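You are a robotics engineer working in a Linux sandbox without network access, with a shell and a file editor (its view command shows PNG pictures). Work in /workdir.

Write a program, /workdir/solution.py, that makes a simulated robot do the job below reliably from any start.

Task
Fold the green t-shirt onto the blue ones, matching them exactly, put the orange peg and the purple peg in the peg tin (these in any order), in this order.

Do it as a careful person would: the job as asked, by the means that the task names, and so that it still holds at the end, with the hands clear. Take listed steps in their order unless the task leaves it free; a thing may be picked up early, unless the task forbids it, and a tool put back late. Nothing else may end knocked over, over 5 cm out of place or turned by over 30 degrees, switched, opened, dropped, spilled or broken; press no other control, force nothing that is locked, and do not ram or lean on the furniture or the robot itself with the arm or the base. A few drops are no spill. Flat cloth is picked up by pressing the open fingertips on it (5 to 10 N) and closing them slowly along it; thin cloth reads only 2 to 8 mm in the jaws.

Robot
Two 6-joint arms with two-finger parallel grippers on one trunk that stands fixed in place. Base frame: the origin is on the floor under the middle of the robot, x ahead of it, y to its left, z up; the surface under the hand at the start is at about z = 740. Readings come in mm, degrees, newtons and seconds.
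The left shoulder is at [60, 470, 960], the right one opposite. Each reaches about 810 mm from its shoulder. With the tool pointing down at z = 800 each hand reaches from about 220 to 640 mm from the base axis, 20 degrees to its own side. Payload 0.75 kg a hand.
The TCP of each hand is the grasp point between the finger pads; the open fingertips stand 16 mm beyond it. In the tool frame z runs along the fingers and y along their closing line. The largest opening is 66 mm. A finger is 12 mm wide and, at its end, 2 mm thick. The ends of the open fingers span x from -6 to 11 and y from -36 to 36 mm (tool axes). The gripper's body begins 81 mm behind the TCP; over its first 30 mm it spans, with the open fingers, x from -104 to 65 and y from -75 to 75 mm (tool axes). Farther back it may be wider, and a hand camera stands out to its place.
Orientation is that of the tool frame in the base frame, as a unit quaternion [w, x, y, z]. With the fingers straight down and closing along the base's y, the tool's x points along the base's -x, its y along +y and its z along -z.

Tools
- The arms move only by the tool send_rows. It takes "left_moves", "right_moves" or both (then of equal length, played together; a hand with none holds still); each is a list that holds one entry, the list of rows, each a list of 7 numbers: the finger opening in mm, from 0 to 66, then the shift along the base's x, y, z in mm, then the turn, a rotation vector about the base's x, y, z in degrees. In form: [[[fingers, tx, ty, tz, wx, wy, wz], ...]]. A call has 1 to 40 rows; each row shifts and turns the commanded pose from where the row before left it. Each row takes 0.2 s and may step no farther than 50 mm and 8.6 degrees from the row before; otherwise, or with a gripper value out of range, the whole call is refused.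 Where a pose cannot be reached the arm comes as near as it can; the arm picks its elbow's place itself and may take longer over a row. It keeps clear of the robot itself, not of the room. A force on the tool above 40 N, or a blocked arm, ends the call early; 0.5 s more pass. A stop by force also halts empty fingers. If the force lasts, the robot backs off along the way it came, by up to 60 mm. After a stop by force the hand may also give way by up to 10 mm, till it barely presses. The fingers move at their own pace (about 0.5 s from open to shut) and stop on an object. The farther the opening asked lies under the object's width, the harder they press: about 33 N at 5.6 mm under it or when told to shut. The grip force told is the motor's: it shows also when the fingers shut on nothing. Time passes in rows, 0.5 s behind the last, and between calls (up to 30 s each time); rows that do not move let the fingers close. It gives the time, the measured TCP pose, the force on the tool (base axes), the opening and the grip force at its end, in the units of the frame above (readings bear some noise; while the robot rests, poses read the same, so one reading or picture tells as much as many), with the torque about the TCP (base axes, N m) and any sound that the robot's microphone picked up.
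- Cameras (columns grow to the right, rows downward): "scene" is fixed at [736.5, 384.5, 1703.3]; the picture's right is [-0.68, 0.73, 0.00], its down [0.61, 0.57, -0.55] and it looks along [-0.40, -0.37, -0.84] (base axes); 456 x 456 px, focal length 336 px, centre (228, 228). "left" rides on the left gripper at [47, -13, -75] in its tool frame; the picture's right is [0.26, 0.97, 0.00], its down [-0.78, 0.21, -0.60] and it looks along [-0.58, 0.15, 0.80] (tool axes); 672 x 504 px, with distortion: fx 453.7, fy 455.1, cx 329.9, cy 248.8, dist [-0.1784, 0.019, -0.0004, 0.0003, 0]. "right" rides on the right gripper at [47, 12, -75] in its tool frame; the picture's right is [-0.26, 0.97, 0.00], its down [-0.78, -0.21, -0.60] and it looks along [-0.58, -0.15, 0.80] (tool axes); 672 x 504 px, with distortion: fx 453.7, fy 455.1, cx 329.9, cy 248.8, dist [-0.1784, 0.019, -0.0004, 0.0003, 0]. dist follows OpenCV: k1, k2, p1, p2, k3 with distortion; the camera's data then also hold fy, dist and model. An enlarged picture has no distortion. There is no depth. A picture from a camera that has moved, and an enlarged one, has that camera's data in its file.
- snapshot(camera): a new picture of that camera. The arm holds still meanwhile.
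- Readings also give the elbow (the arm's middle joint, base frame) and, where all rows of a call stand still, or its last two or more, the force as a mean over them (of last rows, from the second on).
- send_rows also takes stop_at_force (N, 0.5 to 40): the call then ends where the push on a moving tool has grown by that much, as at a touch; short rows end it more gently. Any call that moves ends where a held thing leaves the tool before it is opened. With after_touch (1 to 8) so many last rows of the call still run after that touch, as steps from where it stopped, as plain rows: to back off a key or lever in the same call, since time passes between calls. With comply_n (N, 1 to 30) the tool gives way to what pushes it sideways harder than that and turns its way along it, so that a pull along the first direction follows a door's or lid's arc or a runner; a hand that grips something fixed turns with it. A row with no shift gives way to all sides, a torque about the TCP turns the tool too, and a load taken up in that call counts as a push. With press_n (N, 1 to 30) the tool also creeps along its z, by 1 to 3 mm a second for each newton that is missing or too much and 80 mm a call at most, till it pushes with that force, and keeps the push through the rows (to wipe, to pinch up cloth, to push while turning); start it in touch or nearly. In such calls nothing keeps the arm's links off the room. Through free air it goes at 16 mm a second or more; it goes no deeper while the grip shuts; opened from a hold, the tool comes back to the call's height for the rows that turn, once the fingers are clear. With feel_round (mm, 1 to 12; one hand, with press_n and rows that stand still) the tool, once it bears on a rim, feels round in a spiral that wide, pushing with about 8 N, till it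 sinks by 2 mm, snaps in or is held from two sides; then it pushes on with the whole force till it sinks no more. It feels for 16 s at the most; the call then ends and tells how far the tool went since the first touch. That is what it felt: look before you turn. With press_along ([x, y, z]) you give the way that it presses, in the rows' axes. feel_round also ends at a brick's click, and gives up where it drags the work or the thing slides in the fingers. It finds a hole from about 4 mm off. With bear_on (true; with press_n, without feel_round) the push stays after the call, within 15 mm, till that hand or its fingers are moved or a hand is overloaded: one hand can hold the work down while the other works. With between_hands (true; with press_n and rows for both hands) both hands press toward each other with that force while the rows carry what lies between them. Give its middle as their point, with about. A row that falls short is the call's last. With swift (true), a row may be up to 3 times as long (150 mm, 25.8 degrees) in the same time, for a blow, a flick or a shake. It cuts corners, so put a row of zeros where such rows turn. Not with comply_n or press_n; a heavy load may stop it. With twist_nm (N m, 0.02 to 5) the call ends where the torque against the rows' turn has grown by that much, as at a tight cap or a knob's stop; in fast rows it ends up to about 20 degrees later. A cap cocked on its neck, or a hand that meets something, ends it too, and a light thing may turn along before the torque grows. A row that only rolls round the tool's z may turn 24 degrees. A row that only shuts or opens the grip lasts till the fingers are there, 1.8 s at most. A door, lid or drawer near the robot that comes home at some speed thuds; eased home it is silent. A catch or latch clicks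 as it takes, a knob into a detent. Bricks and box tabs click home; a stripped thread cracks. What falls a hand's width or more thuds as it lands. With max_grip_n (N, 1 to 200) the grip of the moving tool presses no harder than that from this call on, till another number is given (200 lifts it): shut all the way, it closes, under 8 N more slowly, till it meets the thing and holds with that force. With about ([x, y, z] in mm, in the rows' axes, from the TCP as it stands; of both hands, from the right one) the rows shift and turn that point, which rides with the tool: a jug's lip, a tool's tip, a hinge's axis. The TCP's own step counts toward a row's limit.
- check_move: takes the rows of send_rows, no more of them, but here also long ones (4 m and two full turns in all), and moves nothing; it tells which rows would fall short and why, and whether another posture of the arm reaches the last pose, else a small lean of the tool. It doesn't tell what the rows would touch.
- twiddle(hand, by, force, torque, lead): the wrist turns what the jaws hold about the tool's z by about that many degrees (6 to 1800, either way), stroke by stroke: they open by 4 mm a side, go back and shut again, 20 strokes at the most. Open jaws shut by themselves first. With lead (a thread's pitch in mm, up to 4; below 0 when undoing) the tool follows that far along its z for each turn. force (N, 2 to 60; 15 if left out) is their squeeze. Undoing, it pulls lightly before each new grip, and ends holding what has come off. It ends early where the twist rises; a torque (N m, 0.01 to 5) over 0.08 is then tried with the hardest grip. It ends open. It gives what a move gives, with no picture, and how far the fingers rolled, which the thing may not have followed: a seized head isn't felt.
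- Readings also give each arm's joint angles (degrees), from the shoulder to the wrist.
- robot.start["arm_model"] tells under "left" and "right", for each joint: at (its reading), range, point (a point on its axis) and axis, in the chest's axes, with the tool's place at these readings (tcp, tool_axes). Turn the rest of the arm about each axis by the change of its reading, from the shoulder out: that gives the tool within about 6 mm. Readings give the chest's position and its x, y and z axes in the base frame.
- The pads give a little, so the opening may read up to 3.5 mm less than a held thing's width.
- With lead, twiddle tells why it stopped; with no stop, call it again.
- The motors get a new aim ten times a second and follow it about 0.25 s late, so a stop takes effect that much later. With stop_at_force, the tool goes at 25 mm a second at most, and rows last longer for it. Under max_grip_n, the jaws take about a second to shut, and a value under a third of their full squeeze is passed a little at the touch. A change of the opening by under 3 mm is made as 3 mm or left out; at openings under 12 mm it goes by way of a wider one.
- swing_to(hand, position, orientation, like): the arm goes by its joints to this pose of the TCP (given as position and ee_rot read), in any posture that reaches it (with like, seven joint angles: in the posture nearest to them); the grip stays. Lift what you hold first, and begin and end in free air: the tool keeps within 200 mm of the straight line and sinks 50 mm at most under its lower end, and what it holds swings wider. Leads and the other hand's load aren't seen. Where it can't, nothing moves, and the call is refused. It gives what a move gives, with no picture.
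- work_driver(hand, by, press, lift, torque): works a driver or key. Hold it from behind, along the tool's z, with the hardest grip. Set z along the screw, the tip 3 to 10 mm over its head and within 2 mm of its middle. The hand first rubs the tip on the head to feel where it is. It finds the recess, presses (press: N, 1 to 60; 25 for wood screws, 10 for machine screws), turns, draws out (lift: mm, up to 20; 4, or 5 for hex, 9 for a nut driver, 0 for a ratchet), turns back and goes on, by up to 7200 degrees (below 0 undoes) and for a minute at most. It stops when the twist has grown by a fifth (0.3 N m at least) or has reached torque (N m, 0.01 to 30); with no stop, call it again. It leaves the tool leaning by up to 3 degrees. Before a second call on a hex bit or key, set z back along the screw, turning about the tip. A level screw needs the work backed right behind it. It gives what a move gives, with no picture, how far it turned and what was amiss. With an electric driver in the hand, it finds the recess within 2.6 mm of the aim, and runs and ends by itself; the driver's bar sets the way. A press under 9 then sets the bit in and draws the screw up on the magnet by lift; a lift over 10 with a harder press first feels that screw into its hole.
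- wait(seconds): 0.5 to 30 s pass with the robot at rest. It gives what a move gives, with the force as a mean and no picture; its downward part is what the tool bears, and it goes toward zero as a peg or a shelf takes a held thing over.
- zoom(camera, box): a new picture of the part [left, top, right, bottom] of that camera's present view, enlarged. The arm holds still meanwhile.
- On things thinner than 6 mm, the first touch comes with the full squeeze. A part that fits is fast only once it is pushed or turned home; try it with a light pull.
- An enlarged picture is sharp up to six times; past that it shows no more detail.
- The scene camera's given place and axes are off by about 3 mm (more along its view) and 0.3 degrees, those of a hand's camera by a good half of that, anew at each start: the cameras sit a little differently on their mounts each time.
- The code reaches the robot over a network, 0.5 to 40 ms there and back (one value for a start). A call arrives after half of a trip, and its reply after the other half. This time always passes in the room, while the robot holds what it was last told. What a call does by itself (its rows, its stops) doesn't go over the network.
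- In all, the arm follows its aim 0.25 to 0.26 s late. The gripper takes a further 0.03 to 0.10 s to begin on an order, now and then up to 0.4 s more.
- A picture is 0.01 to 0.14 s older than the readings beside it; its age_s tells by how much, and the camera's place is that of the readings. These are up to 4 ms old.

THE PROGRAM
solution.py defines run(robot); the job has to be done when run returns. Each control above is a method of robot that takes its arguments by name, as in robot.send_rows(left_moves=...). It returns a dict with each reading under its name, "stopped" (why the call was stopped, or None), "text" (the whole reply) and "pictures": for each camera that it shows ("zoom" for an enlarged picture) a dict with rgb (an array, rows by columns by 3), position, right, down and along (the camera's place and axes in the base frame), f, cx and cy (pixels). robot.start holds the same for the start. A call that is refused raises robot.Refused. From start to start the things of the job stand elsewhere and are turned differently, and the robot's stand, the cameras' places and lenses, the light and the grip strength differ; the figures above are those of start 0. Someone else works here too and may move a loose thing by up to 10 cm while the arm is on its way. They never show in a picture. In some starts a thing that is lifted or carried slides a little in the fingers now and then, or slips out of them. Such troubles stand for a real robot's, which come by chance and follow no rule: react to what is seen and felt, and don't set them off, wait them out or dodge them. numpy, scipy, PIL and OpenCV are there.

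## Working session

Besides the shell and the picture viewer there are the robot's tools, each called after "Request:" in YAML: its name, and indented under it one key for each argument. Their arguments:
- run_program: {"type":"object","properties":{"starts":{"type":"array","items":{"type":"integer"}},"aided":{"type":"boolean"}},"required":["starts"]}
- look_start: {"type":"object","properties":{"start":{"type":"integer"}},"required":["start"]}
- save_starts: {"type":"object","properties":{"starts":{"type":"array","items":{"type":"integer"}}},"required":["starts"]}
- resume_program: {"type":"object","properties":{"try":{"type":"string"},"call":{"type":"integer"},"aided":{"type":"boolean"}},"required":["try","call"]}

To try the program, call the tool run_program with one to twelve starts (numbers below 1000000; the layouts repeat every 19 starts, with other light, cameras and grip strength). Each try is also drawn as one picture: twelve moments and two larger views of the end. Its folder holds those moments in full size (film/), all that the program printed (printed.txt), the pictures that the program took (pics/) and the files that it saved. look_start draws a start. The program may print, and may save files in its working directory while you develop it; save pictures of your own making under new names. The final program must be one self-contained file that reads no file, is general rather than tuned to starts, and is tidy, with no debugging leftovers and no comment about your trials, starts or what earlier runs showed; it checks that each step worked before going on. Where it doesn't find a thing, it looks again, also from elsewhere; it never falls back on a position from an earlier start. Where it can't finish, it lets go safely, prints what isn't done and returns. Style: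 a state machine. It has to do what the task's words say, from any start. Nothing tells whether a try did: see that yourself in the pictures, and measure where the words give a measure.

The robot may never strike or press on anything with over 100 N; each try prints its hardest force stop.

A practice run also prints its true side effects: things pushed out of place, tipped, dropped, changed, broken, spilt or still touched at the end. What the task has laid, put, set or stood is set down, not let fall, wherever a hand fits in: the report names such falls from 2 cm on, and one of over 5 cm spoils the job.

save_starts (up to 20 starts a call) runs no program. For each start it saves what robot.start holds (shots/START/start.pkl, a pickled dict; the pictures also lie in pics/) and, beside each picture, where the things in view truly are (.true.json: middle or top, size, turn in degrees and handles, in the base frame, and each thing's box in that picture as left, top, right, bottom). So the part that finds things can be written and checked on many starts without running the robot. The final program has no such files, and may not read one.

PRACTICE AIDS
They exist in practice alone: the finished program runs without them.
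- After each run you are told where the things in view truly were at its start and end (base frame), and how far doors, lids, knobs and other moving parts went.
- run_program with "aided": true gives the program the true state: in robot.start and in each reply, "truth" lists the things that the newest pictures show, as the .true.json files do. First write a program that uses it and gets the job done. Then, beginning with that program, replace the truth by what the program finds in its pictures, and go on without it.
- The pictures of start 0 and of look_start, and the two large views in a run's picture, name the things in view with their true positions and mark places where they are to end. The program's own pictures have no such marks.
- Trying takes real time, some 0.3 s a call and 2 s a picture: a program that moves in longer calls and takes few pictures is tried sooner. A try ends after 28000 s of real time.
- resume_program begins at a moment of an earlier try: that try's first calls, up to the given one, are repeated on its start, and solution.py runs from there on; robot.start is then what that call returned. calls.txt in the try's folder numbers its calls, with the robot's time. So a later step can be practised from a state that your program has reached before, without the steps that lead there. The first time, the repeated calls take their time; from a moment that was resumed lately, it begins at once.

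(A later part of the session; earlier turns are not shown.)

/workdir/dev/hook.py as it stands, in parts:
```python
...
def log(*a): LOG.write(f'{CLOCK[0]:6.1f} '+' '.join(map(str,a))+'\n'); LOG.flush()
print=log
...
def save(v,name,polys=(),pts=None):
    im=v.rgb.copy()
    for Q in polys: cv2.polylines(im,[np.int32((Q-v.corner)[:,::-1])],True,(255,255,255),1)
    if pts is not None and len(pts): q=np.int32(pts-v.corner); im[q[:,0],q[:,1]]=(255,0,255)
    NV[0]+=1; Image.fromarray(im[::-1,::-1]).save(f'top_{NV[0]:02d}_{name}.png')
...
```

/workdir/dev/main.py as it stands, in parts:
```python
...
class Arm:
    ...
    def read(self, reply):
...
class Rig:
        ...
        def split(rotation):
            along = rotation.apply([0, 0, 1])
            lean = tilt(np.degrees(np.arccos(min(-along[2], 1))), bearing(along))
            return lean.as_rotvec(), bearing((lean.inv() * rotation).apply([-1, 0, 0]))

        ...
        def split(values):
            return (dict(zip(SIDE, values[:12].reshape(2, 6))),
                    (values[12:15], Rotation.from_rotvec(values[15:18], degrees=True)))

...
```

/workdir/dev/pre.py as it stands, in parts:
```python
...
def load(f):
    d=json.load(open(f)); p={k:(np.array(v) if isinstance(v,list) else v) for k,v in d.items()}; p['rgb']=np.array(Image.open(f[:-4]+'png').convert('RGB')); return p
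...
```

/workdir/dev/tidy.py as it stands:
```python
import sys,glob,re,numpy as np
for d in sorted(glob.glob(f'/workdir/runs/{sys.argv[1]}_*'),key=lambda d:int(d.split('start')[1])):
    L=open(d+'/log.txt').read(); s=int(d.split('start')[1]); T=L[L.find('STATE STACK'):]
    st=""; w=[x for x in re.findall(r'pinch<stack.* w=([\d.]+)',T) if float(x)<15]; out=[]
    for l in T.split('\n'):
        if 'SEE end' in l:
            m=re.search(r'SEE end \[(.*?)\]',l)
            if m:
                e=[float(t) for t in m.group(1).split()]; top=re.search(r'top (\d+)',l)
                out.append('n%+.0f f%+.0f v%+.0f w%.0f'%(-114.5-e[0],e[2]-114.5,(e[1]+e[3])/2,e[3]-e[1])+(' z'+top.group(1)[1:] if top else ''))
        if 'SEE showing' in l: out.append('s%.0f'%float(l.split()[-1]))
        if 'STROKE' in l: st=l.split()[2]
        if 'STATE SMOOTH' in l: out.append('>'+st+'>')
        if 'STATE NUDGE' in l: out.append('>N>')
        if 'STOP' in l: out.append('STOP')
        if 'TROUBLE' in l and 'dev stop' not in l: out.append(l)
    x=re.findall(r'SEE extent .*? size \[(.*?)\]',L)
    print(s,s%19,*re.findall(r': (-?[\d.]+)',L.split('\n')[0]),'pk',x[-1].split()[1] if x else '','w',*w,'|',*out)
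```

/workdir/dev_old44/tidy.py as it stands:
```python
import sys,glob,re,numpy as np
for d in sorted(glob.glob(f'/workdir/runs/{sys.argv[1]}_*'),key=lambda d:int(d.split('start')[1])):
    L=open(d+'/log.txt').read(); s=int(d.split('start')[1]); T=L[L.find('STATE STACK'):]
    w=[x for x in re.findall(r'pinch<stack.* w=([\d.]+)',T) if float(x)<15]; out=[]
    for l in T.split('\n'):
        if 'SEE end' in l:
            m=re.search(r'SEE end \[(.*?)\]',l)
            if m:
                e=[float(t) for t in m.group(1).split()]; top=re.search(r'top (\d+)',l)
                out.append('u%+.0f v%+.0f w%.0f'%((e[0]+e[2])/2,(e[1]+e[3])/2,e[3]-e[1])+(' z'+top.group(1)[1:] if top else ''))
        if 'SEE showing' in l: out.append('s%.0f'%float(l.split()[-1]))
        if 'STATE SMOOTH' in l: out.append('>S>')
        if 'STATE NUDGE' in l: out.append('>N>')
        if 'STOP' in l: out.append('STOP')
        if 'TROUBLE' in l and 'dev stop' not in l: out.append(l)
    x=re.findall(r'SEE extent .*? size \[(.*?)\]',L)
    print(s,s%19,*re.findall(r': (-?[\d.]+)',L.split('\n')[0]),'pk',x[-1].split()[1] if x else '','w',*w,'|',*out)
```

Request:
run_program:
  starts: [598,599,600,556,568,569,559,564,575,576,592,597]
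  aided: true

```text
start 598: the program ran to its end; ended at 239 s after 127 calls; force stops 0; side effects: none; picture: runs/049_start598/film.png
truly, at the start (base frame, mm): green t-shirt middle [440.0, -43.0, 742.0], its own corners (two of the hem, then the upper outer ends) [[214.0, -217.0, 742.0], [203.0, 116.0, 742.0], [547.0, 213.0, 743.0], [562.0, -291.0, 742.0]], the middle of its top edge [643.0, -36.0, 742.0], 100% lying open; orange peg middle [298.0, 201.0, 748.0], turned 174.0 degrees; wash tin top [655.0, -368.0, 744.0], turned -78.0 degrees; purple peg middle [581.0, 346.0, 748.0], turned 45.0 degrees; folded blue t-shirt middle [343.0, -493.0, 771.0], turned -91.0 degrees; folded blue t-shirt middle [341.0, -492.0, 750.0], turned -94.0 degrees; peg tin middle [655.0, -368.0, 762.0], turned -78.0 degrees
truly, at the end (base frame, mm): green t-shirt middle [343.0, -494.0, 795.0], its own corners (two of the hem, then the upper outer ends) [[452.0, -442.0, 788.0], [416.0, -567.0, 792.0], [372.0, -442.0, 794.0], [367.0, -504.0, 790.0]], the middle of its top edge [451.0, -489.0, 794.0], 27% lying open; orange peg middle [298.0, 201.0, 748.0], turned 174.0 degrees; purple peg middle [581.0, 346.0, 748.0], turned 45.0 degrees; folded blue t-shirt middle [343.0, -493.0, 771.0], turned -91.0 degrees; folded blue t-shirt middle [341.0, -492.0, 750.0], turned -94.0 degrees

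start 599: the program ran to its end; ended at 208 s after 110 calls; force stops 0; side effects: none; picture: runs/049_start599/film.png
truly, at the start (base frame, mm): green t-shirt middle [440.0, -49.0, 742.0], its own corners (two of the hem, then the upper outer ends) [[204.0, -209.0, 742.0], [214.0, 124.0, 742.0], [562.0, 200.0, 743.0], [547.0, -305.0, 743.0]], the middle of its top edge [643.0, -55.0, 742.0], 100% lying open; orange peg middle [319.0, 309.0, 748.0], turned 98.0 degrees; wash tin top [670.0, -386.0, 744.0], turned -96.0 degrees; purple peg middle [525.0, 334.0, 748.0], turned -103.0 degrees
truly, at the end (base frame, mm): green t-shirt middle [341.0, -471.0, 796.0], its own corners (two of the hem, then the upper outer ends) [[444.0, -421.0, 788.0], [423.0, -528.0, 787.0], [385.0, -417.0, 794.0], [372.0, -493.0, 791.0]], the middle of its top edge [446.0, -464.0, 797.0], 25% lying open; orange peg middle [319.0, 309.0, 748.0], turned 98.0 degrees; wash tin top [670.0, -386.0, 744.0], turned -96.0 degrees; purple peg middle [525.0, 334.0, 748.0], turned -103.0 degrees; folded blue t-shirt middle [346.0, -473.0, 771.0], turned -88.0 degrees; folded blue t-shirt middle [345.0, -469.0, 750.0], turned -91.0 degrees

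start 600: the program ran to its end; ended at 261 s after 142 calls; force stops 0; side effects: none; picture: runs/049_start600/film.png
truly, at the start (base frame, mm): green t-shirt middle [463.0, -70.0, 742.0], its own corners (two of the hem, then the upper outer ends) [[231.0, -237.0, 742.0], [232.0, 96.0, 742.0], [578.0, 182.0, 743.0], [578.0, -323.0, 743.0]], the middle of its top edge [666.0, -70.0, 742.0], 100% lying open; orange peg middle [402.0, 181.0, 748.0], turned -123.0 degrees; wash tin top [607.0, -446.0, 744.0], turned -70.0 degrees; purple peg middle [568.0, 286.0, 748.0], turned 64.0 degrees; folded blue t-shirt middle [346.0, -487.0, 771.0], turned -89.0 degrees; folded blue t-shirt middle [344.0, -484.0, 750.0], turned -91.0 degrees
truly, at the end (base frame, mm): green t-shirt middle [352.0, -495.0, 795.0], its own corners (two of the hem, then the upper outer ends) [[455.0, -427.0, 788.0], [443.0, -554.0, 787.0], [388.0, -429.0, 794.0], [375.0, -518.0, 790.0]], the middle of its top edge [453.0, -487.0, 789.0], 24% lying open; orange peg middle [388.0, 275.0, 748.0], turned -123.0 degrees; wash tin top [607.0, -446.0, 744.0], turned -70.0 degrees; purple peg middle [571.0, 392.0, 748.0], turned 63.0 degrees; folded blue t-shirt middle [346.0, -487.0, 771.0], turned -88.0 degrees; folded blue t-shirt middle [344.0, -484.0, 750.0], turned -91.0 degrees

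start 556: the program ran to its end; ended at 253 s after 132 calls; force stops 0; side effects: none; picture: runs/049_start556/film.png
truly, at the start (base frame, mm): green t-shirt middle [413.0, -120.0, 742.0], its own corners (two of the hem, then the upper outer ends) [[181.0, -287.0, 742.0], [182.0, 46.0, 742.0], [528.0, 132.0, 743.0], [528.0, -373.0, 743.0]], the middle of its top edge [616.0, -120.0, 742.0], 100% lying open; orange peg middle [336.0, 382.0, 748.0], turned -137.0 degrees; wash tin top [509.0, -520.0, 744.0], turned -89.0 degrees; purple peg middle [229.0, 132.0, 748.0], turned -179.0 degrees; peg tin middle [509.0, -520.0, 762.0], turned -89.0 degrees; folded blue t-shirt middle [299.0, -535.0, 771.0], turned -96.0 degrees; folded blue t-shirt middle [297.0, -537.0, 750.0], turned -98.0 degrees
truly, at the end (base frame, mm): green t-shirt middle [303.0, -530.0, 796.0], its own corners (two of the hem, then the upper outer ends) [[389.0, -520.0, 789.0], [346.0, -625.0, 793.0], [362.0, -481.0, 795.0], [340.0, -549.0, 790.0]], the middle of its top edge [414.0, -544.0, 781.0], 26% lying open; orange peg middle [336.0, 382.0, 748.0], turned -137.0 degrees; wash tin top [509.0, -520.0, 744.0], turned -89.0 degrees; purple peg middle [291.0, 247.0, 748.0], turned -178.0 degrees; folded blue t-shirt middle [299.0, -535.0, 771.0], turned -96.0 degrees; folded blue t-shirt middle [297.0, -537.0, 750.0], turned -98.0 degrees; peg tin middle [509.0, -520.0, 762.0], turned -89.0 degrees

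start 568: the program ran to its end; ended at 208 s after 110 calls; force stops 0; side effects: none; picture: runs/049_start568/film.png
truly, at the start (base frame, mm): green t-shirt middle [480.0, -72.0, 742.0], its own corners (two of the hem, then the upper outer ends) [[240.0, -226.0, 742.0], [258.0, 107.0, 742.0], [604.0, 173.0, 743.0], [582.0, -329.0, 743.0]], the middle of its top edge [683.0, -82.0, 742.0], 100% lying open; orange peg middle [267.0, 279.0, 748.0], turned 96.0 degrees; wash tin top [620.0, -440.0, 744.0], turned -79.0 degrees; purple peg middle [433.0, 344.0, 748.0], turned 36.0 degrees
truly, at the end (base frame, mm): green t-shirt middle [346.0, -517.0, 795.0], its own corners (two of the hem, then the upper outer ends) [[454.0, -468.0, 788.0], [419.0, -554.0, 789.0], [383.0, -472.0, 798.0], [369.0, -546.0, 790.0]], the middle of its top edge [449.0, -523.0, 790.0], 27% lying open; orange peg middle [267.0, 279.0, 748.0], turned 96.0 degrees; wash tin top [620.0, -440.0, 744.0], turned -79.0 degrees; purple peg middle [433.0, 344.0, 748.0], turned 36.0 degrees; folded blue t-shirt middle [342.0, -511.0, 771.0], turned -93.0 degrees; folded blue t-shirt middle [341.0, -511.0, 750.0], turned -96.0 degrees

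start 569: the program ran to its end; ended at 260 s after 146 calls; force stops 0; side effects: none; picture: runs/049_start569/film.png
truly, at the start (base frame, mm): green t-shirt middle [413.0, -70.0, 742.0], its own corners (two of the hem, then the upper outer ends) [[181.0, -237.0, 742.0], [182.0, 96.0, 742.0], [528.0, 182.0, 743.0], [528.0, -323.0, 743.0]], the middle of its top edge [616.0, -70.0, 742.0], 100% lying open; orange peg middle [290.0, 143.0, 748.0], turned -10.0 degrees; wash tin top [564.0, -460.0, 744.0], turned -86.0 degrees; purple peg middle [454.0, 206.0, 748.0], turned 23.0 degrees; folded blue t-shirt middle [299.0, -485.0, 771.0], turned -90.0 degrees; folded blue t-shirt middle [283.0, -481.0, 750.0], turned -92.0 degrees; peg tin middle [564.0, -460.0, 762.0], turned -86.0 degrees
truly, at the end (base frame, mm): green t-shirt middle [296.0, -475.0, 796.0], its own corners (two of the hem, then the upper outer ends) [[406.0, -419.0, 788.0], [327.0, -556.0, 793.0], [332.0, -437.0, 792.0], [317.0, -490.0, 793.0]], the middle of its top edge [403.0, -471.0, 787.0], 26% lying open; orange peg middle [303.0, 241.0, 748.0], turned -10.0 degrees; wash tin top [564.0, -460.0, 744.0], turned -86.0 degrees; purple peg middle [424.0, 304.0, 748.0], turned 23.0 degrees; folded blue t-shirt middle [299.0, -484.0, 771.0], turned -90.0 degrees; folded blue t-shirt middle [283.0, -481.0, 750.0], turned -92.0 degrees

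start 559: the program ran to its end; ended at 216 s after 126 calls; force stops 0; side effects: none; picture: runs/049_start559/film.png
truly, at the start (base frame, mm): green t-shirt middle [413.0, -20.0, 742.0], its own corners (two of the hem, then the upper outer ends) [[181.0, -187.0, 742.0], [182.0, 146.0, 742.0], [528.0, 232.0, 743.0], [528.0, -273.0, 743.0]], the middle of its top edge [616.0, -20.0, 742.0], 100% lying open; orange peg middle [311.0, 220.0, 748.0], turned 22.0 degrees; wash tin top [560.0, -358.0, 744.0], turned -89.0 degrees; purple peg middle [409.0, 325.0, 748.0], turned -80.0 degrees; folded blue t-shirt middle [304.0, -436.0, 771.0], turned -93.0 degrees; folded blue t-shirt middle [303.0, -436.0, 750.0], turned -96.0 degrees; peg tin middle [560.0, -358.0, 762.0], turned -89.0 degrees
truly, at the end (base frame, mm): green t-shirt middle [308.0, -441.0, 795.0], its own corners (two of the hem, then the upper outer ends) [[409.0, -394.0, 787.0], [385.0, -514.0, 786.0], [355.0, -388.0, 787.0], [325.0, -470.0, 791.0]], the middle of its top edge [413.0, -443.0, 790.0], 25% lying open; orange peg middle [300.0, 423.0, 748.0], turned 23.0 degrees; wash tin top [560.0, -358.0, 744.0], turned -89.0 degrees; purple peg middle [409.0, 325.0, 748.0], turned -80.0 degrees; folded blue t-shirt middle [304.0, -436.0, 771.0], turned -93.0 degrees; folded blue t-shirt middle [303.0, -436.0, 750.0], turned -96.0 degrees

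start 564: the program ran to its end; ended at 272 s after 158 calls; force stops 0; side effects: none; picture: runs/049_start564/film.png
truly, at the start (base frame, mm): green t-shirt middle [485.0, -169.0, 742.0], its own corners (two of the hem, then the upper outer ends) [[250.0, -330.0, 742.0], [257.0, 2.0, 742.0], [606.0, 80.0, 743.0], [594.0, -424.0, 743.0]], the middle of its top edge [688.0, -174.0, 742.0], 100% lying open; orange peg middle [401.0, 99.0, 748.0], turned 128.0 degrees; wash tin top [652.0, -477.0, 744.0], turned -83.0 degrees; purple peg middle [359.0, 218.0, 748.0], turned -62.0 degrees; folded blue t-shirt middle [358.0, -564.0, 771.0], turned -89.0 degrees; folded blue t-shirt middle [356.0, -561.0, 750.0], turned -91.0 degrees
truly, at the end (base frame, mm): green t-shirt middle [353.0, -570.0, 795.0], its own corners (two of the hem, then the upper outer ends) [[463.0, -502.0, 788.0], [438.0, -618.0, 792.0], [385.0, -517.0, 795.0], [377.0, -582.0, 791.0]], the middle of its top edge [458.0, -557.0, 794.0], 26% lying open; orange peg middle [424.0, 326.0, 748.0], turned 128.0 degrees; wash tin top [652.0, -477.0, 744.0], turned -83.0 degrees; purple peg middle [303.0, 269.0, 748.0], turned -62.0 degrees; folded blue t-shirt middle [358.0, -565.0, 771.0], turned -89.0 degrees; folded blue t-shirt middle [356.0, -561.0, 750.0], turned -91.0 degrees

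start 575: the program ran to its end; ended at 239 s after 126 calls; force stops 0; side effects: none; picture: runs/049_start575/film.png
truly, at the start (base frame, mm): green t-shirt middle [413.0, -120.0, 742.0], its own corners (two of the hem, then the upper outer ends) [[181.0, -287.0, 742.0], [182.0, 46.0, 742.0], [528.0, 132.0, 743.0], [528.0, -373.0, 743.0]], the middle of its top edge [616.0, -120.0, 742.0], 100% lying open; orange peg middle [336.0, 382.0, 748.0], turned -137.0 degrees; wash tin top [509.0, -520.0, 744.0], turned -89.0 degrees; purple peg middle [229.0, 132.0, 748.0], turned -179.0 degrees
truly, at the end (base frame, mm): green t-shirt middle [302.0, -533.0, 795.0], its own corners (two of the hem, then the upper outer ends) [[379.0, -479.0, 787.0], [362.0, -612.0, 787.0], [342.0, -473.0, 790.0], [347.0, -545.0, 795.0]], the middle of its top edge [414.0, -546.0, 782.0], 27% lying open; orange peg middle [336.0, 382.0, 748.0], turned -137.0 degrees; wash tin top [509.0, -520.0, 744.0], turned -89.0 degrees; purple peg middle [290.0, 249.0, 748.0], turned -178.0 degrees; folded blue t-shirt middle [299.0, -535.0, 771.0], turned -96.0 degrees; folded blue t-shirt middle [297.0, -537.0, 750.0], turned -98.0 degrees; peg tin middle [509.0, -520.0, 762.0], turned -89.0 degrees

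start 576: the program ran to its end; ended at 268 s after 145 calls; force stops 0; side effects: none; picture: runs/049_start576/film.png
truly, at the start (base frame, mm): green t-shirt middle [463.0, -120.0, 742.0], its own corners (two of the hem, then the upper outer ends) [[231.0, -287.0, 742.0], [232.0, 46.0, 742.0], [578.0, 132.0, 743.0], [578.0, -373.0, 743.0]], the middle of its top edge [666.0, -120.0, 742.0], 100% lying open; orange peg middle [288.0, 130.0, 748.0], turned 6.0 degrees; wash tin top [663.0, -448.0, 744.0], turned -58.0 degrees; purple peg middle [430.0, 161.0, 748.0], turned -80.0 degrees; folded blue t-shirt middle [345.0, -565.0, 771.0], turned -92.0 degrees; folded blue t-shirt middle [344.0, -564.0, 750.0], turned -94.0 degrees
truly, at the end (base frame, mm): green t-shirt middle [341.0, -570.0, 795.0], its own corners (two of the hem, then the upper outer ends) [[449.0, -517.0, 788.0], [416.0, -637.0, 787.0], [377.0, -513.0, 795.0], [367.0, -632.0, 798.0]], the middle of its top edge [444.0, -552.0, 797.0], 25% lying open; wash tin top [663.0, -448.0, 744.0], turned -58.0 degrees; purple peg middle [418.0, 309.0, 748.0], turned -79.0 degrees; folded blue t-shirt middle [345.0, -565.0, 771.0], turned -92.0 degrees; folded blue t-shirt middle [344.0, -564.0, 750.0], turned -94.0 degrees

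start 592: the program ran to its end; ended at 233 s after 129 calls; force stops 0; side effects: none; picture: runs/049_start592/film.png
truly, at the start (base frame, mm): green t-shirt middle [417.0, -95.0, 742.0], its own corners (two of the hem, then the upper outer ends) [[182.0, -257.0, 742.0], [189.0, 76.0, 742.0], [537.0, 155.0, 743.0], [527.0, -350.0, 743.0]], the middle of its top edge [620.0, -99.0, 742.0], 100% lying open; orange peg middle [329.0, 299.0, 748.0], turned -3.0 degrees; wash tin top [598.0, -514.0, 744.0], turned -73.0 degrees; purple peg middle [210.0, 186.0, 748.0], turned -177.0 degrees; folded blue t-shirt middle [308.0, -574.0, 771.0], turned -90.0 degrees; folded blue t-shirt middle [306.0, -572.0, 750.0], turned -93.0 degrees
truly, at the end (base frame, mm): green t-shirt middle [300.0, -565.0, 795.0], its own corners (two of the hem, then the upper outer ends) [[403.0, -505.0, 788.0], [376.0, -638.0, 785.0], [322.0, -532.0, 787.0], [327.0, -584.0, 791.0]], the middle of its top edge [405.0, -566.0, 787.0], 27% lying open; orange peg middle [329.0, 299.0, 748.0], turned -3.0 degrees; wash tin top [598.0, -514.0, 744.0], turned -73.0 degrees; purple peg middle [271.0, 422.0, 748.0], turned -175.0 degrees; folded blue t-shirt middle [308.0, -574.0, 771.0], turned -90.0 degrees; folded blue t-shirt middle [306.0, -572.0, 750.0], turned -93.0 degrees

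start 597: the program ran to its end; ended at 232 s after 127 calls; force stops 0; side effects: none; picture: runs/049_start597/film.png
truly, at the start (base frame, mm): green t-shirt middle [413.0, -20.0, 742.0], its own corners (two of the hem, then the upper outer ends) [[181.0, -187.0, 742.0], [182.0, 146.0, 742.0], [528.0, 232.0, 743.0], [528.0, -273.0, 743.0]], the middle of its top edge [616.0, -20.0, 742.0], 100% lying open; orange peg middle [311.0, 220.0, 748.0], turned 22.0 degrees; purple peg middle [409.0, 325.0, 748.0], turned -80.0 degrees; peg tin middle [560.0, -358.0, 762.0], turned -89.0 degrees; folded blue t-shirt middle [304.0, -436.0, 771.0], turned -93.0 degrees; folded blue t-shirt middle [303.0, -436.0, 750.0], turned -96.0 degrees
truly, at the end (base frame, mm): green t-shirt middle [308.0, -432.0, 794.0], its own corners (two of the hem, then the upper outer ends) [[390.0, -372.0, 787.0], [380.0, -482.0, 784.0], [357.0, -389.0, 786.0], [342.0, -458.0, 792.0]], the middle of its top edge [419.0, -440.0, 782.0], 28% lying open; orange peg middle [294.0, 396.0, 748.0], turned 23.0 degrees; wash tin top [560.0, -358.0, 744.0], turned -89.0 degrees; purple peg middle [409.0, 325.0, 748.0], turned -80.0 degrees; folded blue t-shirt middle [304.0, -436.0, 771.0], turned -93.0 degrees; folded blue t-shirt middle [303.0, -436.0, 750.0], turned -96.0 degrees
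```

```bash
cd /workdir; python3 dev/tidy.py 049; python3 dev/hemo.py 049 | cut -c1-8,88-; python3 dev/seq.py 049 - 266x6 extent:-1 end:0 end:-1
```

```text
556 5 pk 172. w 8.4 | n-10 f+4 v+2 w185 z27 s9 >(0,-3)> n-10 f+4 v+1 w186 z15 s9
559 8 pk 177. w 7.2 | n-14 f+2 v+5 w190 z24 s11 >(0,-10)> n-16 f+6 v-8 w187 z21 s11
564 13 pk 174. w 6.5 | n-6 f-6 v-5 w192 z18 s13 >(0,-10)> n-8 f-6 v-6 w189 z17 s10
568 17 pk 181. w 7.0 | n-18 f+4 v-10 w195 z38 s14 >(0,-1)> n-18 f+4 v-10 w195 z20 s13
569 18 pk 189. w 8.2 | n-2 f+8 v+1 w204 z24 s0 >(0,-2)> n-4 f+8 v+2 w203 z17 s0
575 5 pk 179. w 8.2 | n-10 f-0 v+9 w192 z26 s8 >(0,-16)> n-10 f+2 v+2 w189 z20 s0
576 6 pk 172. w 9.0 | n-10 f-6 v-4 w189 z24 s14 >(0,-13)> n-8 f-6 v-6 w187 z16 s8
592 3 pk 186. w 7.0 | n+2 f-0 v+5 w208 z21 s10 >(0,-10)> n-2 f-0 v+2 w204 z20 s8
597 8 pk 186. w 6.9 | n-12 f+2 v+4 w195 z18 s0 >(0,-8)> n-12 f+2 v+2 w196 z17 s0
598 9 pk 177. w 7.2 | n-8 f+6 v-9 w202 z26 s24 >(0,-1)> n-8 f+6 v-9 w202 z16 s24
599 10 pk 181. w 6.6 | n-4 f+2 v+0 w190 z26 s9 >(0,-3)> n-4 f+0 v-2 w189 z25 s8
600 11 pk 171. w 7.5 | n-20 f+6 v-12 w191 z28 s12 >(0,-0)> n-20 f+6 v-12 w189 z17 s13
049 556   80 off H +28 X +28 E -30 gap  74  88 113 top 827 8.4
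049 559   90 off H  +7 X  +6 E -10 gap 115 114 124 top 824 7.2
049 564   93 off H  -2 X  -4 E  -7 gap 111  95 119 top 818 6.5
049 568   93 off H -18 X -20 E +12 gap 104  85  93 top 838 7.0
049 569  121 off H +10 X +14 E -16 gap 116 154 158 top 824 8.2
049 575   92 off H  -4 X  -2 E  -8 gap 125 117 133 top 826 8.2
049 576   92 off H  +6 X +12 E -28 gap 113 116 125 top 824 9.0
049 592  116 off H +14 X +14 E -12 gap 134 129 138 top 821 7.0
049 597   99 off H  -8 X -10 E  +8 gap 129 108 109 top 818 6.9
049 598  100 off H  -6 X  -4 E -16 gap 117 103 130 top 826 7.2
049 599   97 off H  +5 X  +4 E -12 gap 112  98 109 top 826 6.6
049 600   93 off H -12 X -11 E  -4 gap 118 119 128 top 828 7.5
[  5.3  
```

View /workdir/pics/v.png

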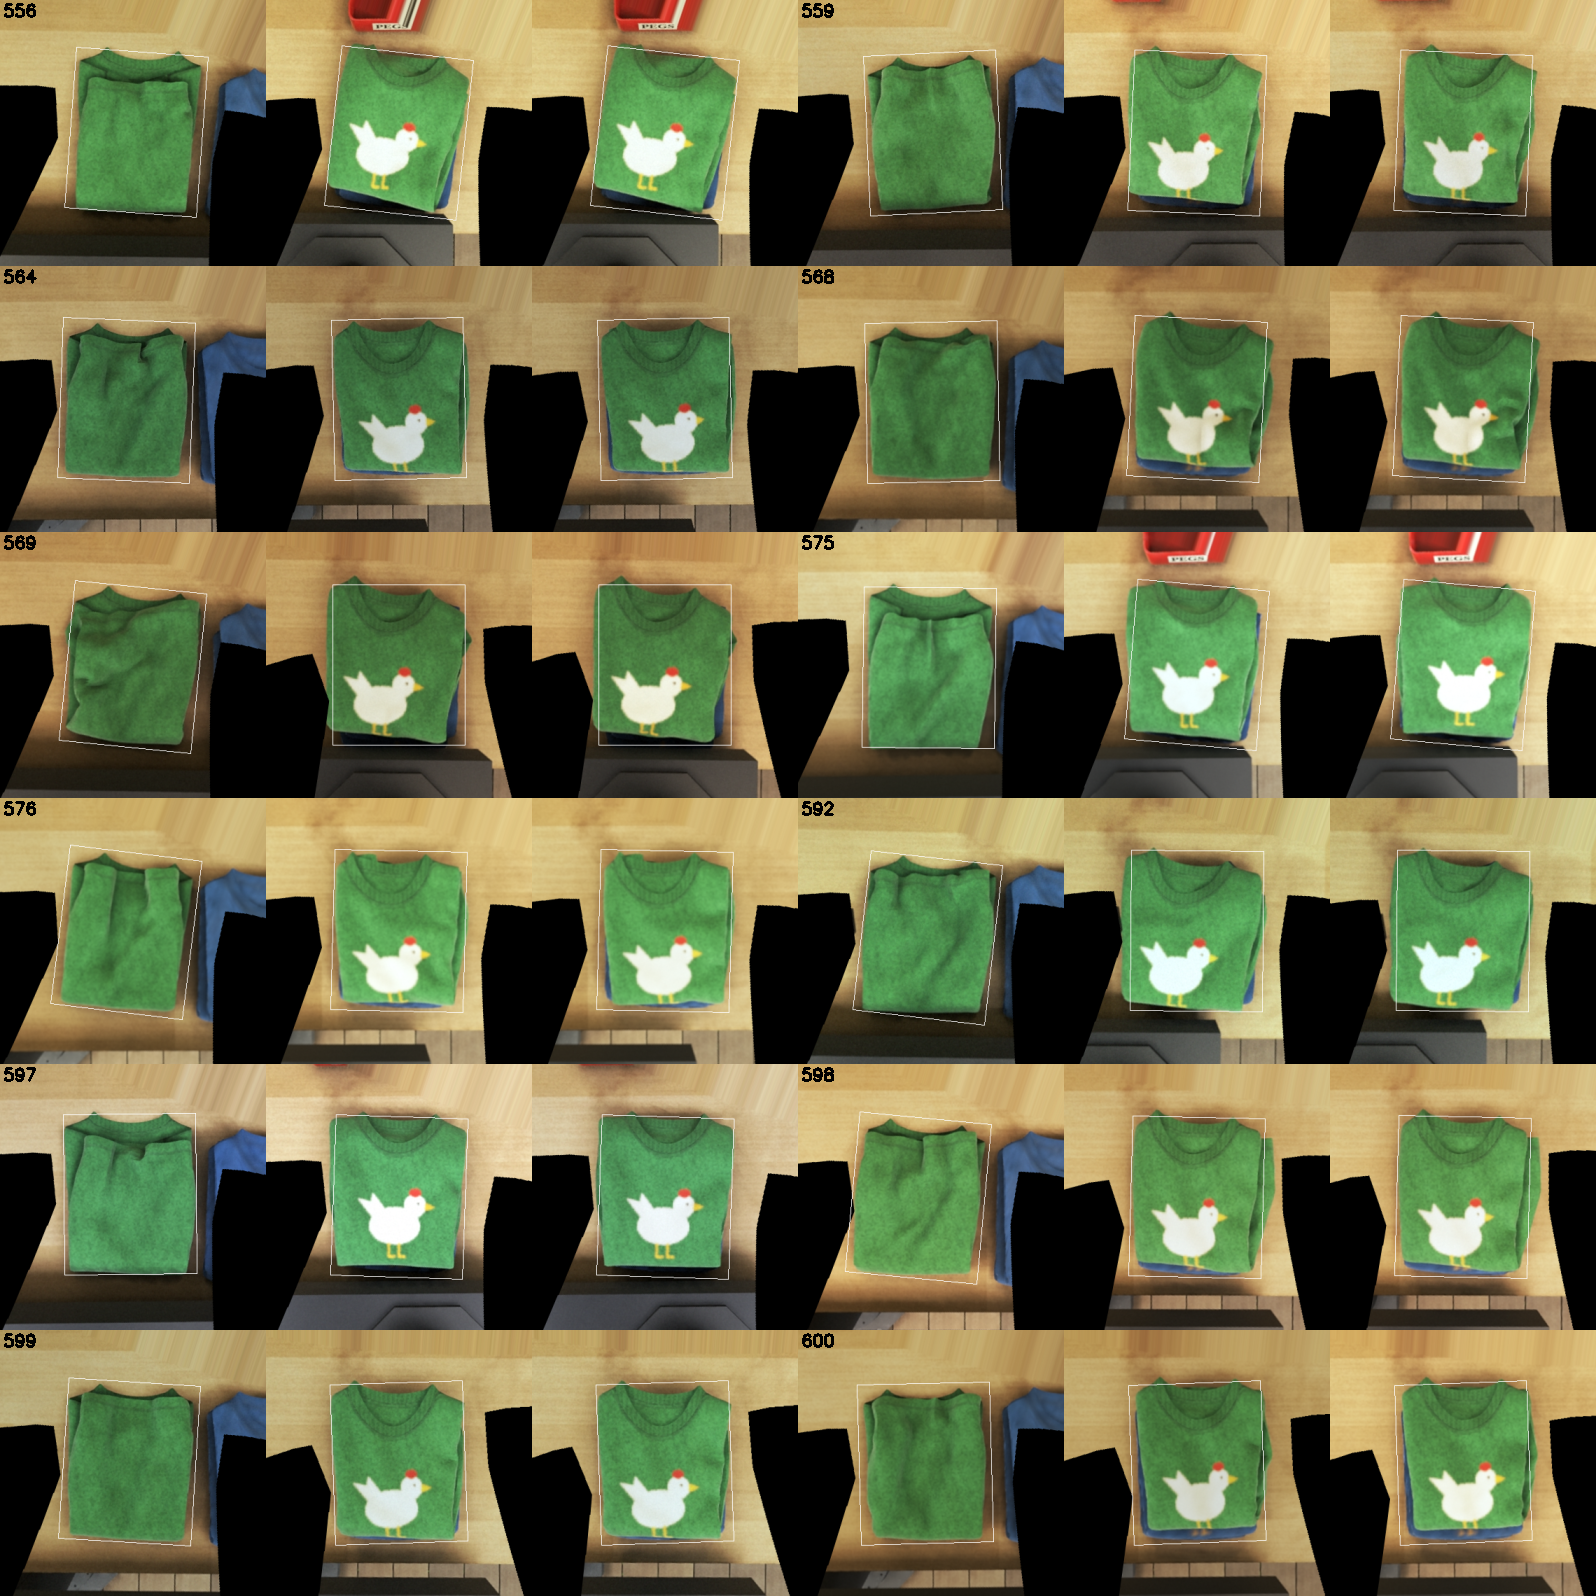

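```bash
cd /workdir; grep -B3 -A16 'STATE STACK' runs/049_start598/log.txt | cut -c1-220; cat > dev/grip.py <<'E'
"""python3 dev/grip.py RUN... : where the stack pinch and the release were, against the landing"""
import sys,glob,re,numpy as np
def own(p,f):
    a=np.radians(f[2]); d=np.array(p[:2])-f[:2]; return np.array([d[0]*np.cos(a)+d[1]*np.sin(a),-d[0]*np.sin(a)+d[1]*np.cos(a)])
nums=lambda s:np.array([float(x) for x in re.findall(r'-?\d+\.?\d*',s)])
rows=[]
for run in sys.argv[1:]:
  for d in sorted(glob.glob(f'/workdir/runs/{run}_*'),key=lambda d:int(d.split('start')[1])):
    L=open(d+'/log.txt').read().split('\n'); s=int(d.split('start')[1])
    i=max(k for k,l in enumerate(L) if 'STATE STACK' in l)
    ex=[l for l in L[:i] if 'SEE extent' in l][-1]; e=nums(re.search(r'extent \[(.*?)\]',ex).group(1)); f=nums(re.search(r'frame \((.*?)\)',ex).group(1))
    wid=nums(re.search(r'\) \[(.*?)\]',[l for l in L[:i] if 'SEE packet' in l][-1]).group(1))[0]
    T=L[i:]; sh=nums([l for l in T if 'SEE edge' in l][0].split('edge')[1])
    tip=lambda l:nums(re.search(r'tip=\[(.*?)\]',l).group(1)); err=lambda l:nums(re.search(r'e=\[(.*?)\]',l).group(1))
    P=[l for l in T if 'pinch<stack' in l][-1]; S=[l for l in T if ' stack<run' in l]; D=[l for l in T if 'touch_down<pinch' in l][-1]
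    en=[l for l in T if 'SEE end' in l][0]; E=nums(re.search(r'end \[(.*?)\]',en).group(1)); pf=nums(re.search(r'frame \((.*?)\)',en).group(1))
    show=float([l for l in T if 'SEE showing' in l][0].split()[-1]) if any('SEE showing' in l for l in T) else -1
    g=own(tip(P),f); r=own(tip(S[1]),pf); w=e[3]-e[1]
    row=(pf[0],pf[1],w,2*wid-w,sh[1],e[3]-g[1],err(P)[1],tip(P)[2]-740,r[1],err(S[1])[1],tip(S[1])[2]-740,E[3]-r[1],r[1]-E[1],(E[1]+E[3])/2,show)
    rows.append(row); print(run,s,'%2d'%(s%19),'pile %3.0f %4.0f | w %3.0f fit%+3.0f edge%+3.0f bite %2.0f e%+2.0f z%2.0f | rel %+3.0f e%+2.0f z%2.0f | left-tip %3.0f tip-right %2.0f | v%+3.0f s%2.0f'%row,re.search(r'w=([\d.]+)',P).group(1),re.search(r'w=([\d.]+)',S[1]).group(1))
R=np.array(rows); np.save('/tmp/grip.npy',R); print(np.round(R.mean(0),1),np.round(R.std(0),1),sep='\n')
E
python3 dev/grip.py 049
```

```text
 198.1   travel<overhead_view r tip=[ 367. -301. 1054.] e=[ 2.  1. -3.] Fz=-2 w=65.9 
 198.1 SEE packet (364,-284,-5.4) [91.] share 0.97  | true c [349, -287] hem [447, -351, 760] [437, -251, 758] neck [457, -297, 742] top 781
 198.1 SEE extent [-111.  -88.  105.   89.] size [216. 177.] frame (364,-284,-5.4) | true c [349, -287] hem [447, -351, 760] [437, -251, 758] neck [457, -297, 742] top 781 blue [343, -493] -91
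 198.1 STATE STACK call 109
 205.0   travel<pinch r tip=[ 391. -204.  837.] e=[ 5.  8. -7.] Fz=1 w=65.9 
 205.9   pinch<stack r tip=[ 385. -211.  814.] e=[-1.  0. -4.] Fz=1 w=65.9 
 205.9 SEE edge [-0. -4.  0.]
 207.5   touch_down<pinch r tip=[ 387. -217.  762.] e=[ 1. -1. -3.] Fz=2 w=65.9 
 209.1   touch_down<pinch r tip=[ 387. -216.  762.] e=[ 2. -0.  3.] Fz=10 w=65.0 press 
 210.8   pinch<stack r tip=[ 390. -240.  750.] e=[7. 3. 7.] Fz=2 w=7.2 
 216.9   stack<run r tip=[ 366. -557.  833.] e=[ 5. -7.  1.] Fz=1 w=6.8 
 217.9   stack<run r tip=[ 364. -565.  807.] e=[ 3. -3.  1.] Fz=2 w=6.8 
 220.5   stack<run r tip=[ 353. -637.  898.] e=[-2. -0.  3.] Fz=-4 w=23.9 
 220.5 STATE CHECK_STACK call 118
 226.7   travel<overhead_view r tip=[ 332. -490. 1095.] e=[-17.   3.   3.] Fz=-2 w=65.9 
 226.7 SEE pile again (348,-492,-1.3) prior (348,-492,-1.3) blue [343, -493] -91
 226.7 SEE end [-107. -110.  120.   92.] size [226. 202.] frame (348,-492,-1.3) | true c [343, -494] hem [452, -442, 788] [416, -567, 791] neck [451, -488, 793] top 826 blue [343, -493] -91
 226.7 SEE showing 24.0
 226.7 STROKE (0,-1) fold -107 want -113
 226.7 STATE SMOOTH_STACK call 120
049 556  5 pile 291 -534 | w 172 fit-18 edge+15 bite 30 e+9 z 9 | rel -68 e-2 z67 | left-tip 162 tip-right 23 | v +2 s 9 8.4 7.8
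049 559  8 pile 311 -432 | w 177 fit +5 edge +4 bite 26 e+11 z 9 | rel -77 e-8 z60 | left-tip 177 tip-right 13 | v +5 s11 7.2 3.2
049 564 13 pile 362 -558 | w 174 fit+10 edge +1 bite 36 e+2 z 5 | rel -73 e-6 z70 | left-tip 164 tip-right 28 | v -5 s13 6.5 4.9
049 568 17 pile 343 -510 | w 182 fit +8 edge +0 bite 37 e+1 z10 | rel -80 e-8 z70 | left-tip 168 tip-right 27 | v-10 s14 7.0 6.7
049 569 18 pile 297 -480 | w 189 fit -5 edge+11 bite 32 e+7 z 9 | rel -83 e-7 z61 | left-tip 186 tip-right 18 | v +1 s 0 8.2 6.8
049 575  5 pile 302 -534 | w 179 fit-11 edge +6 bite 34 e+6 z10 | rel -73 e-3 z66 | left-tip 178 tip-right 14 | v +9 s 8 8.2 7.4
049 576  6 pile 341 -564 | w 172 fit +6 edge +1 bite 37 e+3 z 7 | rel -70 e-2 z69 | left-tip 161 tip-right 28 | v -4 s14 9.0 7.4
049 592  3 pile 306 -573 | w 186 fit -6 edge +8 bite 33 e+4 z 7 | rel -77 e-3 z67 | left-tip 186 tip-right 22 | v +5 s10 7.0 6.6
049 597  8 pile 310 -431 | w 187 fit-13 edge +5 bite 36 e+9 z 6 | rel -82 e-8 z61 | left-tip 184 tip-right 11 | v +4 s 0 6.9 4.8
049 598  9 pile 348 -492 | w 177 fit +5 edge -4 bite 43 e+3 z10 | rel -73 e-3 z67 | left-tip 165 tip-right 37 | v -9 s24 7.2 6.8
049 599 10 pile 350 -470 | w 181 fit +3 edge +7 bite 35 e+3 z 8 | rel -77 e-5 z66 | left-tip 172 tip-right 18 | v +0 s 9 6.6 5.9
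049 600 11 pile 352 -482 | w 172 fit +6 edge -2 bite 39 e+4 z11 | rel -83 e-15 z69 | left-tip 167 tip-right 24 | v-12 s12 7.5 6.8
[ 326.1 -505.   179.    -0.8    4.3   34.8    5.2    8.4  -76.4   -5.8
   66.1  172.5   21.9   -1.    10.3]
[24.3 46.5  5.8  9.   5.3  4.2  3.1  1.8  4.8  3.6  3.4  9.   7.3  6.3
  6.1]
```

```bash
cd /workdir; python3 dev/grip.py 045 046 049 | grep -v '^049' | cut -c1-150; grep -h ' stack<run' runs/049_start600/log.txt runs/049_start559/log.txt; python3 - <<'E'
import numpy as np
R=np.load('/tmp/grip.npy'); np.set_printoptions(precision=2,suppress=True,linewidth=200)
px,py,w,fit,edge,bite,ep,zp,rel,er,zr,lt,tr,v,s=R.T; new=(np.arange(len(R))>=24)*1.
ok=w<198
def reg(name,y,**X):
    A=np.c_[np.ones(len(y)),np.array([x-np.round(x.mean()) for x in X.values()]).T][ok]; c,*_=np.linalg.lstsq(A,y[ok],rcond=None); r=y[ok]-A@c
    se=np.sqrt(np.diag(np.linalg.inv(A.T@A))*r.var()*len(r)/(len(r)-A.shape[1]))
    print(name,'sd %.1f -> %.1f'%(y[ok].std(),r.std()),'c %.1f'%c[0],*[f'{k}({np.round(x.mean()):.0f}) {a:.2f}±{b:.2f}' for (k,x),a,b in zip(X.items(),c[1:],se[1:])])
reg('v-rel',v-rel,w=w,bite=bite,new=new)
reg('v-rel',v-rel,w=w,bite=bite,new=new,py=py,px=px,edge=edge,fit=fit)
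reg('v-aim',v-rel+er,w=w,bite=bite,new=new)
reg('v-aim',v-rel+er,w=w,bite=bite,new=new,py=py,px=px,edge=edge,fit=fit)
reg('show',s,bite=bite,new=new)
reg('show',s,w=w,bite=bite,new=new,py=py,px=px,edge=edge,fit=fit)
reg('wend',lt+tr,w=w,bite=bite,new=new)
E
```

```text
045 551  0 pile 299 -435 | w 170 fit +6 edge +2 bite 32 e+7 z 6 | rel -68 e-2 z68 | left-tip 169 tip-right 17 | v +8 s 9 6.7 6.1
045 552  1 pile 304 -435 | w 176 fit +4 edge +3 bite 32 e+6 z 4 | rel -74 e-6 z67 | left-tip 171 tip-right 15 | v +4 s 6 8.0 6.7
045 553  2 pile 290 -416 | w 188 fit +4 edge +1 bite 36 e+6 z 8 | rel -80 e-5 z71 | left-tip 175 tip-right 22 | v -4 s 8 7.8 7.0
045 556  5 pile 291 -533 | w 185 fit-21 edge+12 bite 32 e+7 z 6 | rel -74 e-0 z68 | left-tip 168 tip-right 36 | v -8 s22 7.2 6.6
045 557  6 pile 345 -565 | w 182 fit +8 edge -1 bite 37 e+2 z 5 | rel -74 e-2 z70 | left-tip 165 tip-right 26 | v -4 s 7 6.6 6.2
045 559  8 pile 313 -432 | w 168 fit -4 edge +7 bite 29 e+11 z10 | rel -69 e-5 z64 | left-tip 169 tip-right 20 | v +6 s17 7.7 6.5
045 561 10 pile 354 -467 | w 170 fit +6 edge +1 bite 35 e+4 z 8 | rel -68 e-2 z70 | left-tip 162 tip-right 21 | v +2 s 8 7.0 6.7
045 563 12 pile 295 -385 | w 177 fit -7 edge +2 bite 34 e+8 z 7 | rel -76 e-6 z65 | left-tip 172 tip-right 12 | v +4 s 7 7.6 6.5
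045 564 13 pile 362 -557 | w 174 fit+10 edge +2 bite 35 e+3 z 6 | rel -69 e-1 z70 | left-tip 166 tip-right 28 | v +0 s17 6.8 4.9
045 566 15 pile 281 -513 | w 165 fit +5 edge +3 bite 34 e+4 z 7 | rel -66 e-3 z68 | left-tip 158 tip-right 22 | v +2 s13 6.7 6.3
045 568 17 pile 343 -510 | w 175 fit+11 edge +2 bite 32 e+3 z11 | rel -72 e-3 z71 | left-tip 172 tip-right 28 | v +0 s20 7.0 6.2
045 569 18 pile 293 -480 | w 177 fit -1 edge +6 bite 31 e+7 z 9 | rel -73 e-4 z66 | left-tip 171 tip-right 30 | v -2 s19 8.5 7.9
046 570  0 pile 299 -435 | w 168 fit +4 edge +4 bite 29 e+8 z 5 | rel -65 e-4 z62 | left-tip 168 tip-right 15 | v+12 s13 8.0 6.4
046 571  1 pile 303 -435 | w 177 fit +3 edge +3 bite 31 e+8 z 3 | rel -66 e-1 z66 | left-tip 179 tip-right  7 | v+20 s 0 8.1 3.4
046 572  2 pile 291 -416 | w 173 fit -3 edge +4 bite 31 e+8 z 5 | rel -68 e-5 z65 | left-tip 181 tip-right 14 | v+16 s10 8.2 6.2
046 575  5 pile 301 -534 | w 184 fit-10 edge +5 bite 36 e+5 z 9 | rel -71 e-2 z68 | left-tip 181 tip-right 25 | v +7 s16 8.1 6.7
046 576  6 pile 341 -564 | w 183 fit +7 edge +1 bite 34 e+4 z 6 | rel -68 e-1 z70 | left-tip 168 tip-right 31 | v +0 s15 8.3 7.1
046 578  8 pile 311 -433 | w 186 fit -2 edge +6 bite 31 e+8 z 9 | rel -74 e-5 z68 | left-tip 182 tip-right 13 | v+10 s 0 7.0 4.8
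046 580 10 pile 352 -469 | w 181 fit +5 edge -2 bite 42 e+3 z 9 | rel -68 e-4 z71 | left-tip 163 tip-right 32 | v -2 s11 6.5 6.0
046 582 12 pile 298 -385 | w 176 fit -2 edge +2 bite 36 e+7 z 6 | rel -68 e-2 z63 | left-tip 179 tip-right 11 | v+16 s 9 7.2 6.2
046 583 13 pile 364 -557 | w 201 fit +7 edge -2 bite 44 e-1 z 4 | rel -80 e-3 z68 | left-tip 193 tip-right 34 | v -0 s26 7.0 4.5
046 585 15 pile 282 -512 | w 186 fit +0 edge +7 bite 31 e+6 z 6 | rel -83 e-13 z66 | left-tip 184 tip-right 14 | v +2 s 8 7.8 6.5
046 587 17 pile 342 -511 | w 180 fit -2 edge +6 bite 34 e+4 z 6 | rel -68 e-1 z68 | left-tip 177 tip-right 17 | v+12 s 9 7.9 6.4
046 588 18 pile 293 -481 | w 184 fit +6 edge -5 bite 43 e+5 z 9 | rel -68 e-3 z69 | left-tip 161 tip-right 38 | v -6 s11 8.7 8.4
[ 318.3 -486.7  178.7    0.7    3.4   34.4    5.4    7.4  -73.    -4.2
   67.1  172.4   21.9    2.2   11.2]
[26.6 54.5  7.2  7.8  4.2  4.1  2.7  2.1  5.3  3.2  2.9  8.5  8.1  7.3
  6.2]
 237.2   stack<run r tip=[ 378. -549.  835.] e=[  8. -14.   3.] Fz=1 w=6.8 
 238.2   stack<run r tip=[ 380. -564.  809.] e=[ 10. -15.   3.] Fz=2 w=6.8 
 240.8   stack<run r tip=[ 367. -636.  899.] e=[ -2. -13.   4.] Fz=-2 w=23.9 
 191.3   stack<run r tip=[ 334. -497.  825.] e=[12. -8. -7.] Fz=1 w=3.2 
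 192.3   stack<run r tip=[ 336. -510.  800.] e=[14. -8. -6.] Fz=3 w=3.2 
 195.2   stack<run r tip=[ 320. -587.  890.] e=[  5. -11.  -5.] Fz=-2 w=24.3 
v-rel sd 7.1 -> 5.3 c 75.4 w(179) 0.45±0.16 bite(34) -1.16±0.26 new(0) 0.84±2.04
v-rel sd 7.1 -> 4.4 c 74.7 w(179) 0.47±0.15 bite(34) -1.10±0.48 new(0) 2.44±2.02 py(-487) 0.06±0.02 px(318) 0.00±0.05 edge(3) -0.16±0.57 fit(1) -0.09±0.23
v-aim sd 6.9 -> 5.4 c 71.8 w(179) 0.39±0.16 bite(34) -1.07±0.26 new(0) -1.52±2.05
v-aim sd 6.9 -> 4.9 c 71.5 w(179) 0.36±0.17 bite(34) -0.95±0.53 new(0) -1.08±2.24 py(-487) 0.04±0.02 px(318) 0.02±0.05 edge(3) -0.07±0.63 fit(1) -0.20±0.25
show sd 5.8 -> 5.7 c 11.1 bite(34) 0.30±0.27 new(0) -1.04±2.13
show sd 5.8 -> 4.7 c 11.5 w(179) -0.34±0.16 bite(34) -0.00±0.51 new(0) -2.02±2.15 py(-487) -0.05±0.02 px(318) 0.02±0.05 edge(3) -0.43±0.61 fit(1) -0.21±0.24
wend sd 6.9 -> 4.8 c 193.9 w(179) 0.77±0.14 bite(34) 0.16±0.24 new(0) 0.37±1.84
```

```bash
cd /workdir; cat > /tmp/g2.py <<'E'
import sys,glob,re,numpy as np
R=np.load('/tmp/grip.npy'); px,py,w,fit,edge,bite,ep,zp,rel,er,zr,lt,tr,v,s=R.T
nums=lambda s:np.array([float(x) for x in re.findall(r'-?\d+\.?\d*',s)])
X=[]
for run in ('045','046','049'):
  for d in sorted(glob.glob(f'/workdir/runs/{run}_*'),key=lambda d:int(d.split('start')[1])):
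    L=open(d+'/log.txt').read().split('\n'); st=int(d.split('start')[1]); i=max(k for k,l in enumerate(L) if 'STATE STACK' in l)
    ex=[l for l in L[:i] if 'SEE extent' in l][-1]; c=nums(re.search(r'true c \[(.*?)\]',ex).group(1)); b=nums(re.search(r'blue \[(.*?)\]',ex).group(1)); f=nums(re.search(r'frame \((.*?)\)',ex).group(1)); e=nums(re.search(r'extent \[(.*?)\]',ex).group(1))
    T=L[i:]; P=[l for l in T if 'pinch<stack' in l][-1]; S=[l for l in T if ' stack<run' in l]; D=[l for l in T if 'touch_down<pinch' in l][-1]
    en=[l for l in T if 'SEE end' in l][0]; pf=nums(re.search(r'frame \((.*?)\)',en).group(1)); c2=nums(re.search(r'true c \[(.*?)\]',en).group(1)); b2=nums(re.search(r'blue \[(.*?)\]',en).group(1))
    W=lambda l:float(re.search(r'w=([\d.]+)',l).group(1))
    X.append((st%19,c[1]-b[1],f[1]+(e[1]+e[3])/2-c[1],pf[1]-b2[1],W(P)-W(S[1]),c2[1]-b2[1],b2[1]-b[1],float(re.search(r'Fz=(\S+)',D).group(1)),float(re.search(r'top (\d+)',ex).group(1))-740))
X=np.array(X); res=v-rel-(0.45*(w-179)-1.16*(bite-34))-75.4
print('lay  py  gap  pk err  pile err  slip  true dv  blue moved Fz  thick | res  show bite')
for k in sorted(set(X[:,0]),key=lambda k:py[X[:,0]==k].mean()):
    m=X[:,0]==k; print('%2d n%d %4.0f'%(k,m.sum(),py[m].mean()),'%5.0f %+5.1f %+5.1f %5.1f %+5.1f %+5.1f %4.0f %3.0f'%tuple(X[m,1:].mean(0)),'| %+5.1f %4.0f %4.0f'%(res[m].mean(),s[m].mean(),bite[m].mean()),'v %+4.1f'%v[m].mean())
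print('corr res',np.round([np.corrcoef(res,x)[0,1] for x in (py,*X.T[1:])],2)); print('corr show',np.round([np.corrcoef(s,x)[0,1] for x in (py,*X.T[1:],res)],2))
E
python3 /tmp/g2.py
```

```text
lay  py  gap  pk err  pile err  slip  true dv  blue moved Fz  thick | res  show bite
 3 n1 -573   205  -5.0  +1.0   0.4 +13.0  +0.0   13  42 |  +2.6   10   33 v +5.0
 6 n3 -564   202  -2.8  +0.7   1.1  +0.0  +0.0   11  40 |  -4.7   12   36 v -2.5
13 n3 -557   204  +5.8  +6.7   2.0  +6.3  +0.0   11  45 |  +0.3   19   39 v -1.8
 5 n4 -534   203  -6.8  +1.2   0.8  +6.5  +0.0   12  42 |  -3.1   14   33 v +2.4
15 n2 -512   202  -0.8  +0.5   0.9  +6.0  +0.0   12  48 |  +1.4   10   33 v +2.0
17 n3 -510   199  -0.8  +0.7   0.9  +5.3  +0.0   12  43 |  -0.3   14   35 v +0.8
 9 n1 -492   206  +3.5  +1.0   0.4  -1.0  +0.0   10  41 |  -0.7   24   43 v -9.0
11 n1 -482   207  +4.0  +5.0   0.7  -7.0  +0.0   11  48 |  +4.5   12   39 v -11.5
18 n3 -480   211  -1.3  +4.7   0.8  +5.7  +0.0   11  46 |  -4.0   10   35 v -2.7
10 n3 -469   208  +1.7  +4.3   0.5  +1.3  +0.0   11  41 |  +0.0    9   37 v +0.0
 0 n2 -435   212  +2.5  +4.0   1.1 +13.5  +0.0   12  48 |  +0.7   11   30 v +9.8
 1 n2 -435   207  +2.2  +1.0   3.0 +17.0  +0.0   10  48 |  +5.1    3   31 v +12.0
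 8 n4 -432   205  +0.2  +4.0   2.4  +8.8  +0.0   12  44 |  +2.2    7   30 v +6.4
 2 n2 -416   210  +3.8  +6.0   1.4  +6.5  -1.0   10  44 |  +3.3    9   33 v +6.0
12 n2 -385   214  +3.8  +5.0   1.0  +7.5  +0.0   10  44 |  +8.8    8   35 v +10.0
corr res [ 0.44  0.2   0.5   0.18  0.36  0.5  -0.13 -0.12  0.2 ]
corr show [-0.43 -0.17 -0.04  0.03 -0.25 -0.27  0.09 -0.09 -0.13 -0.46]
```

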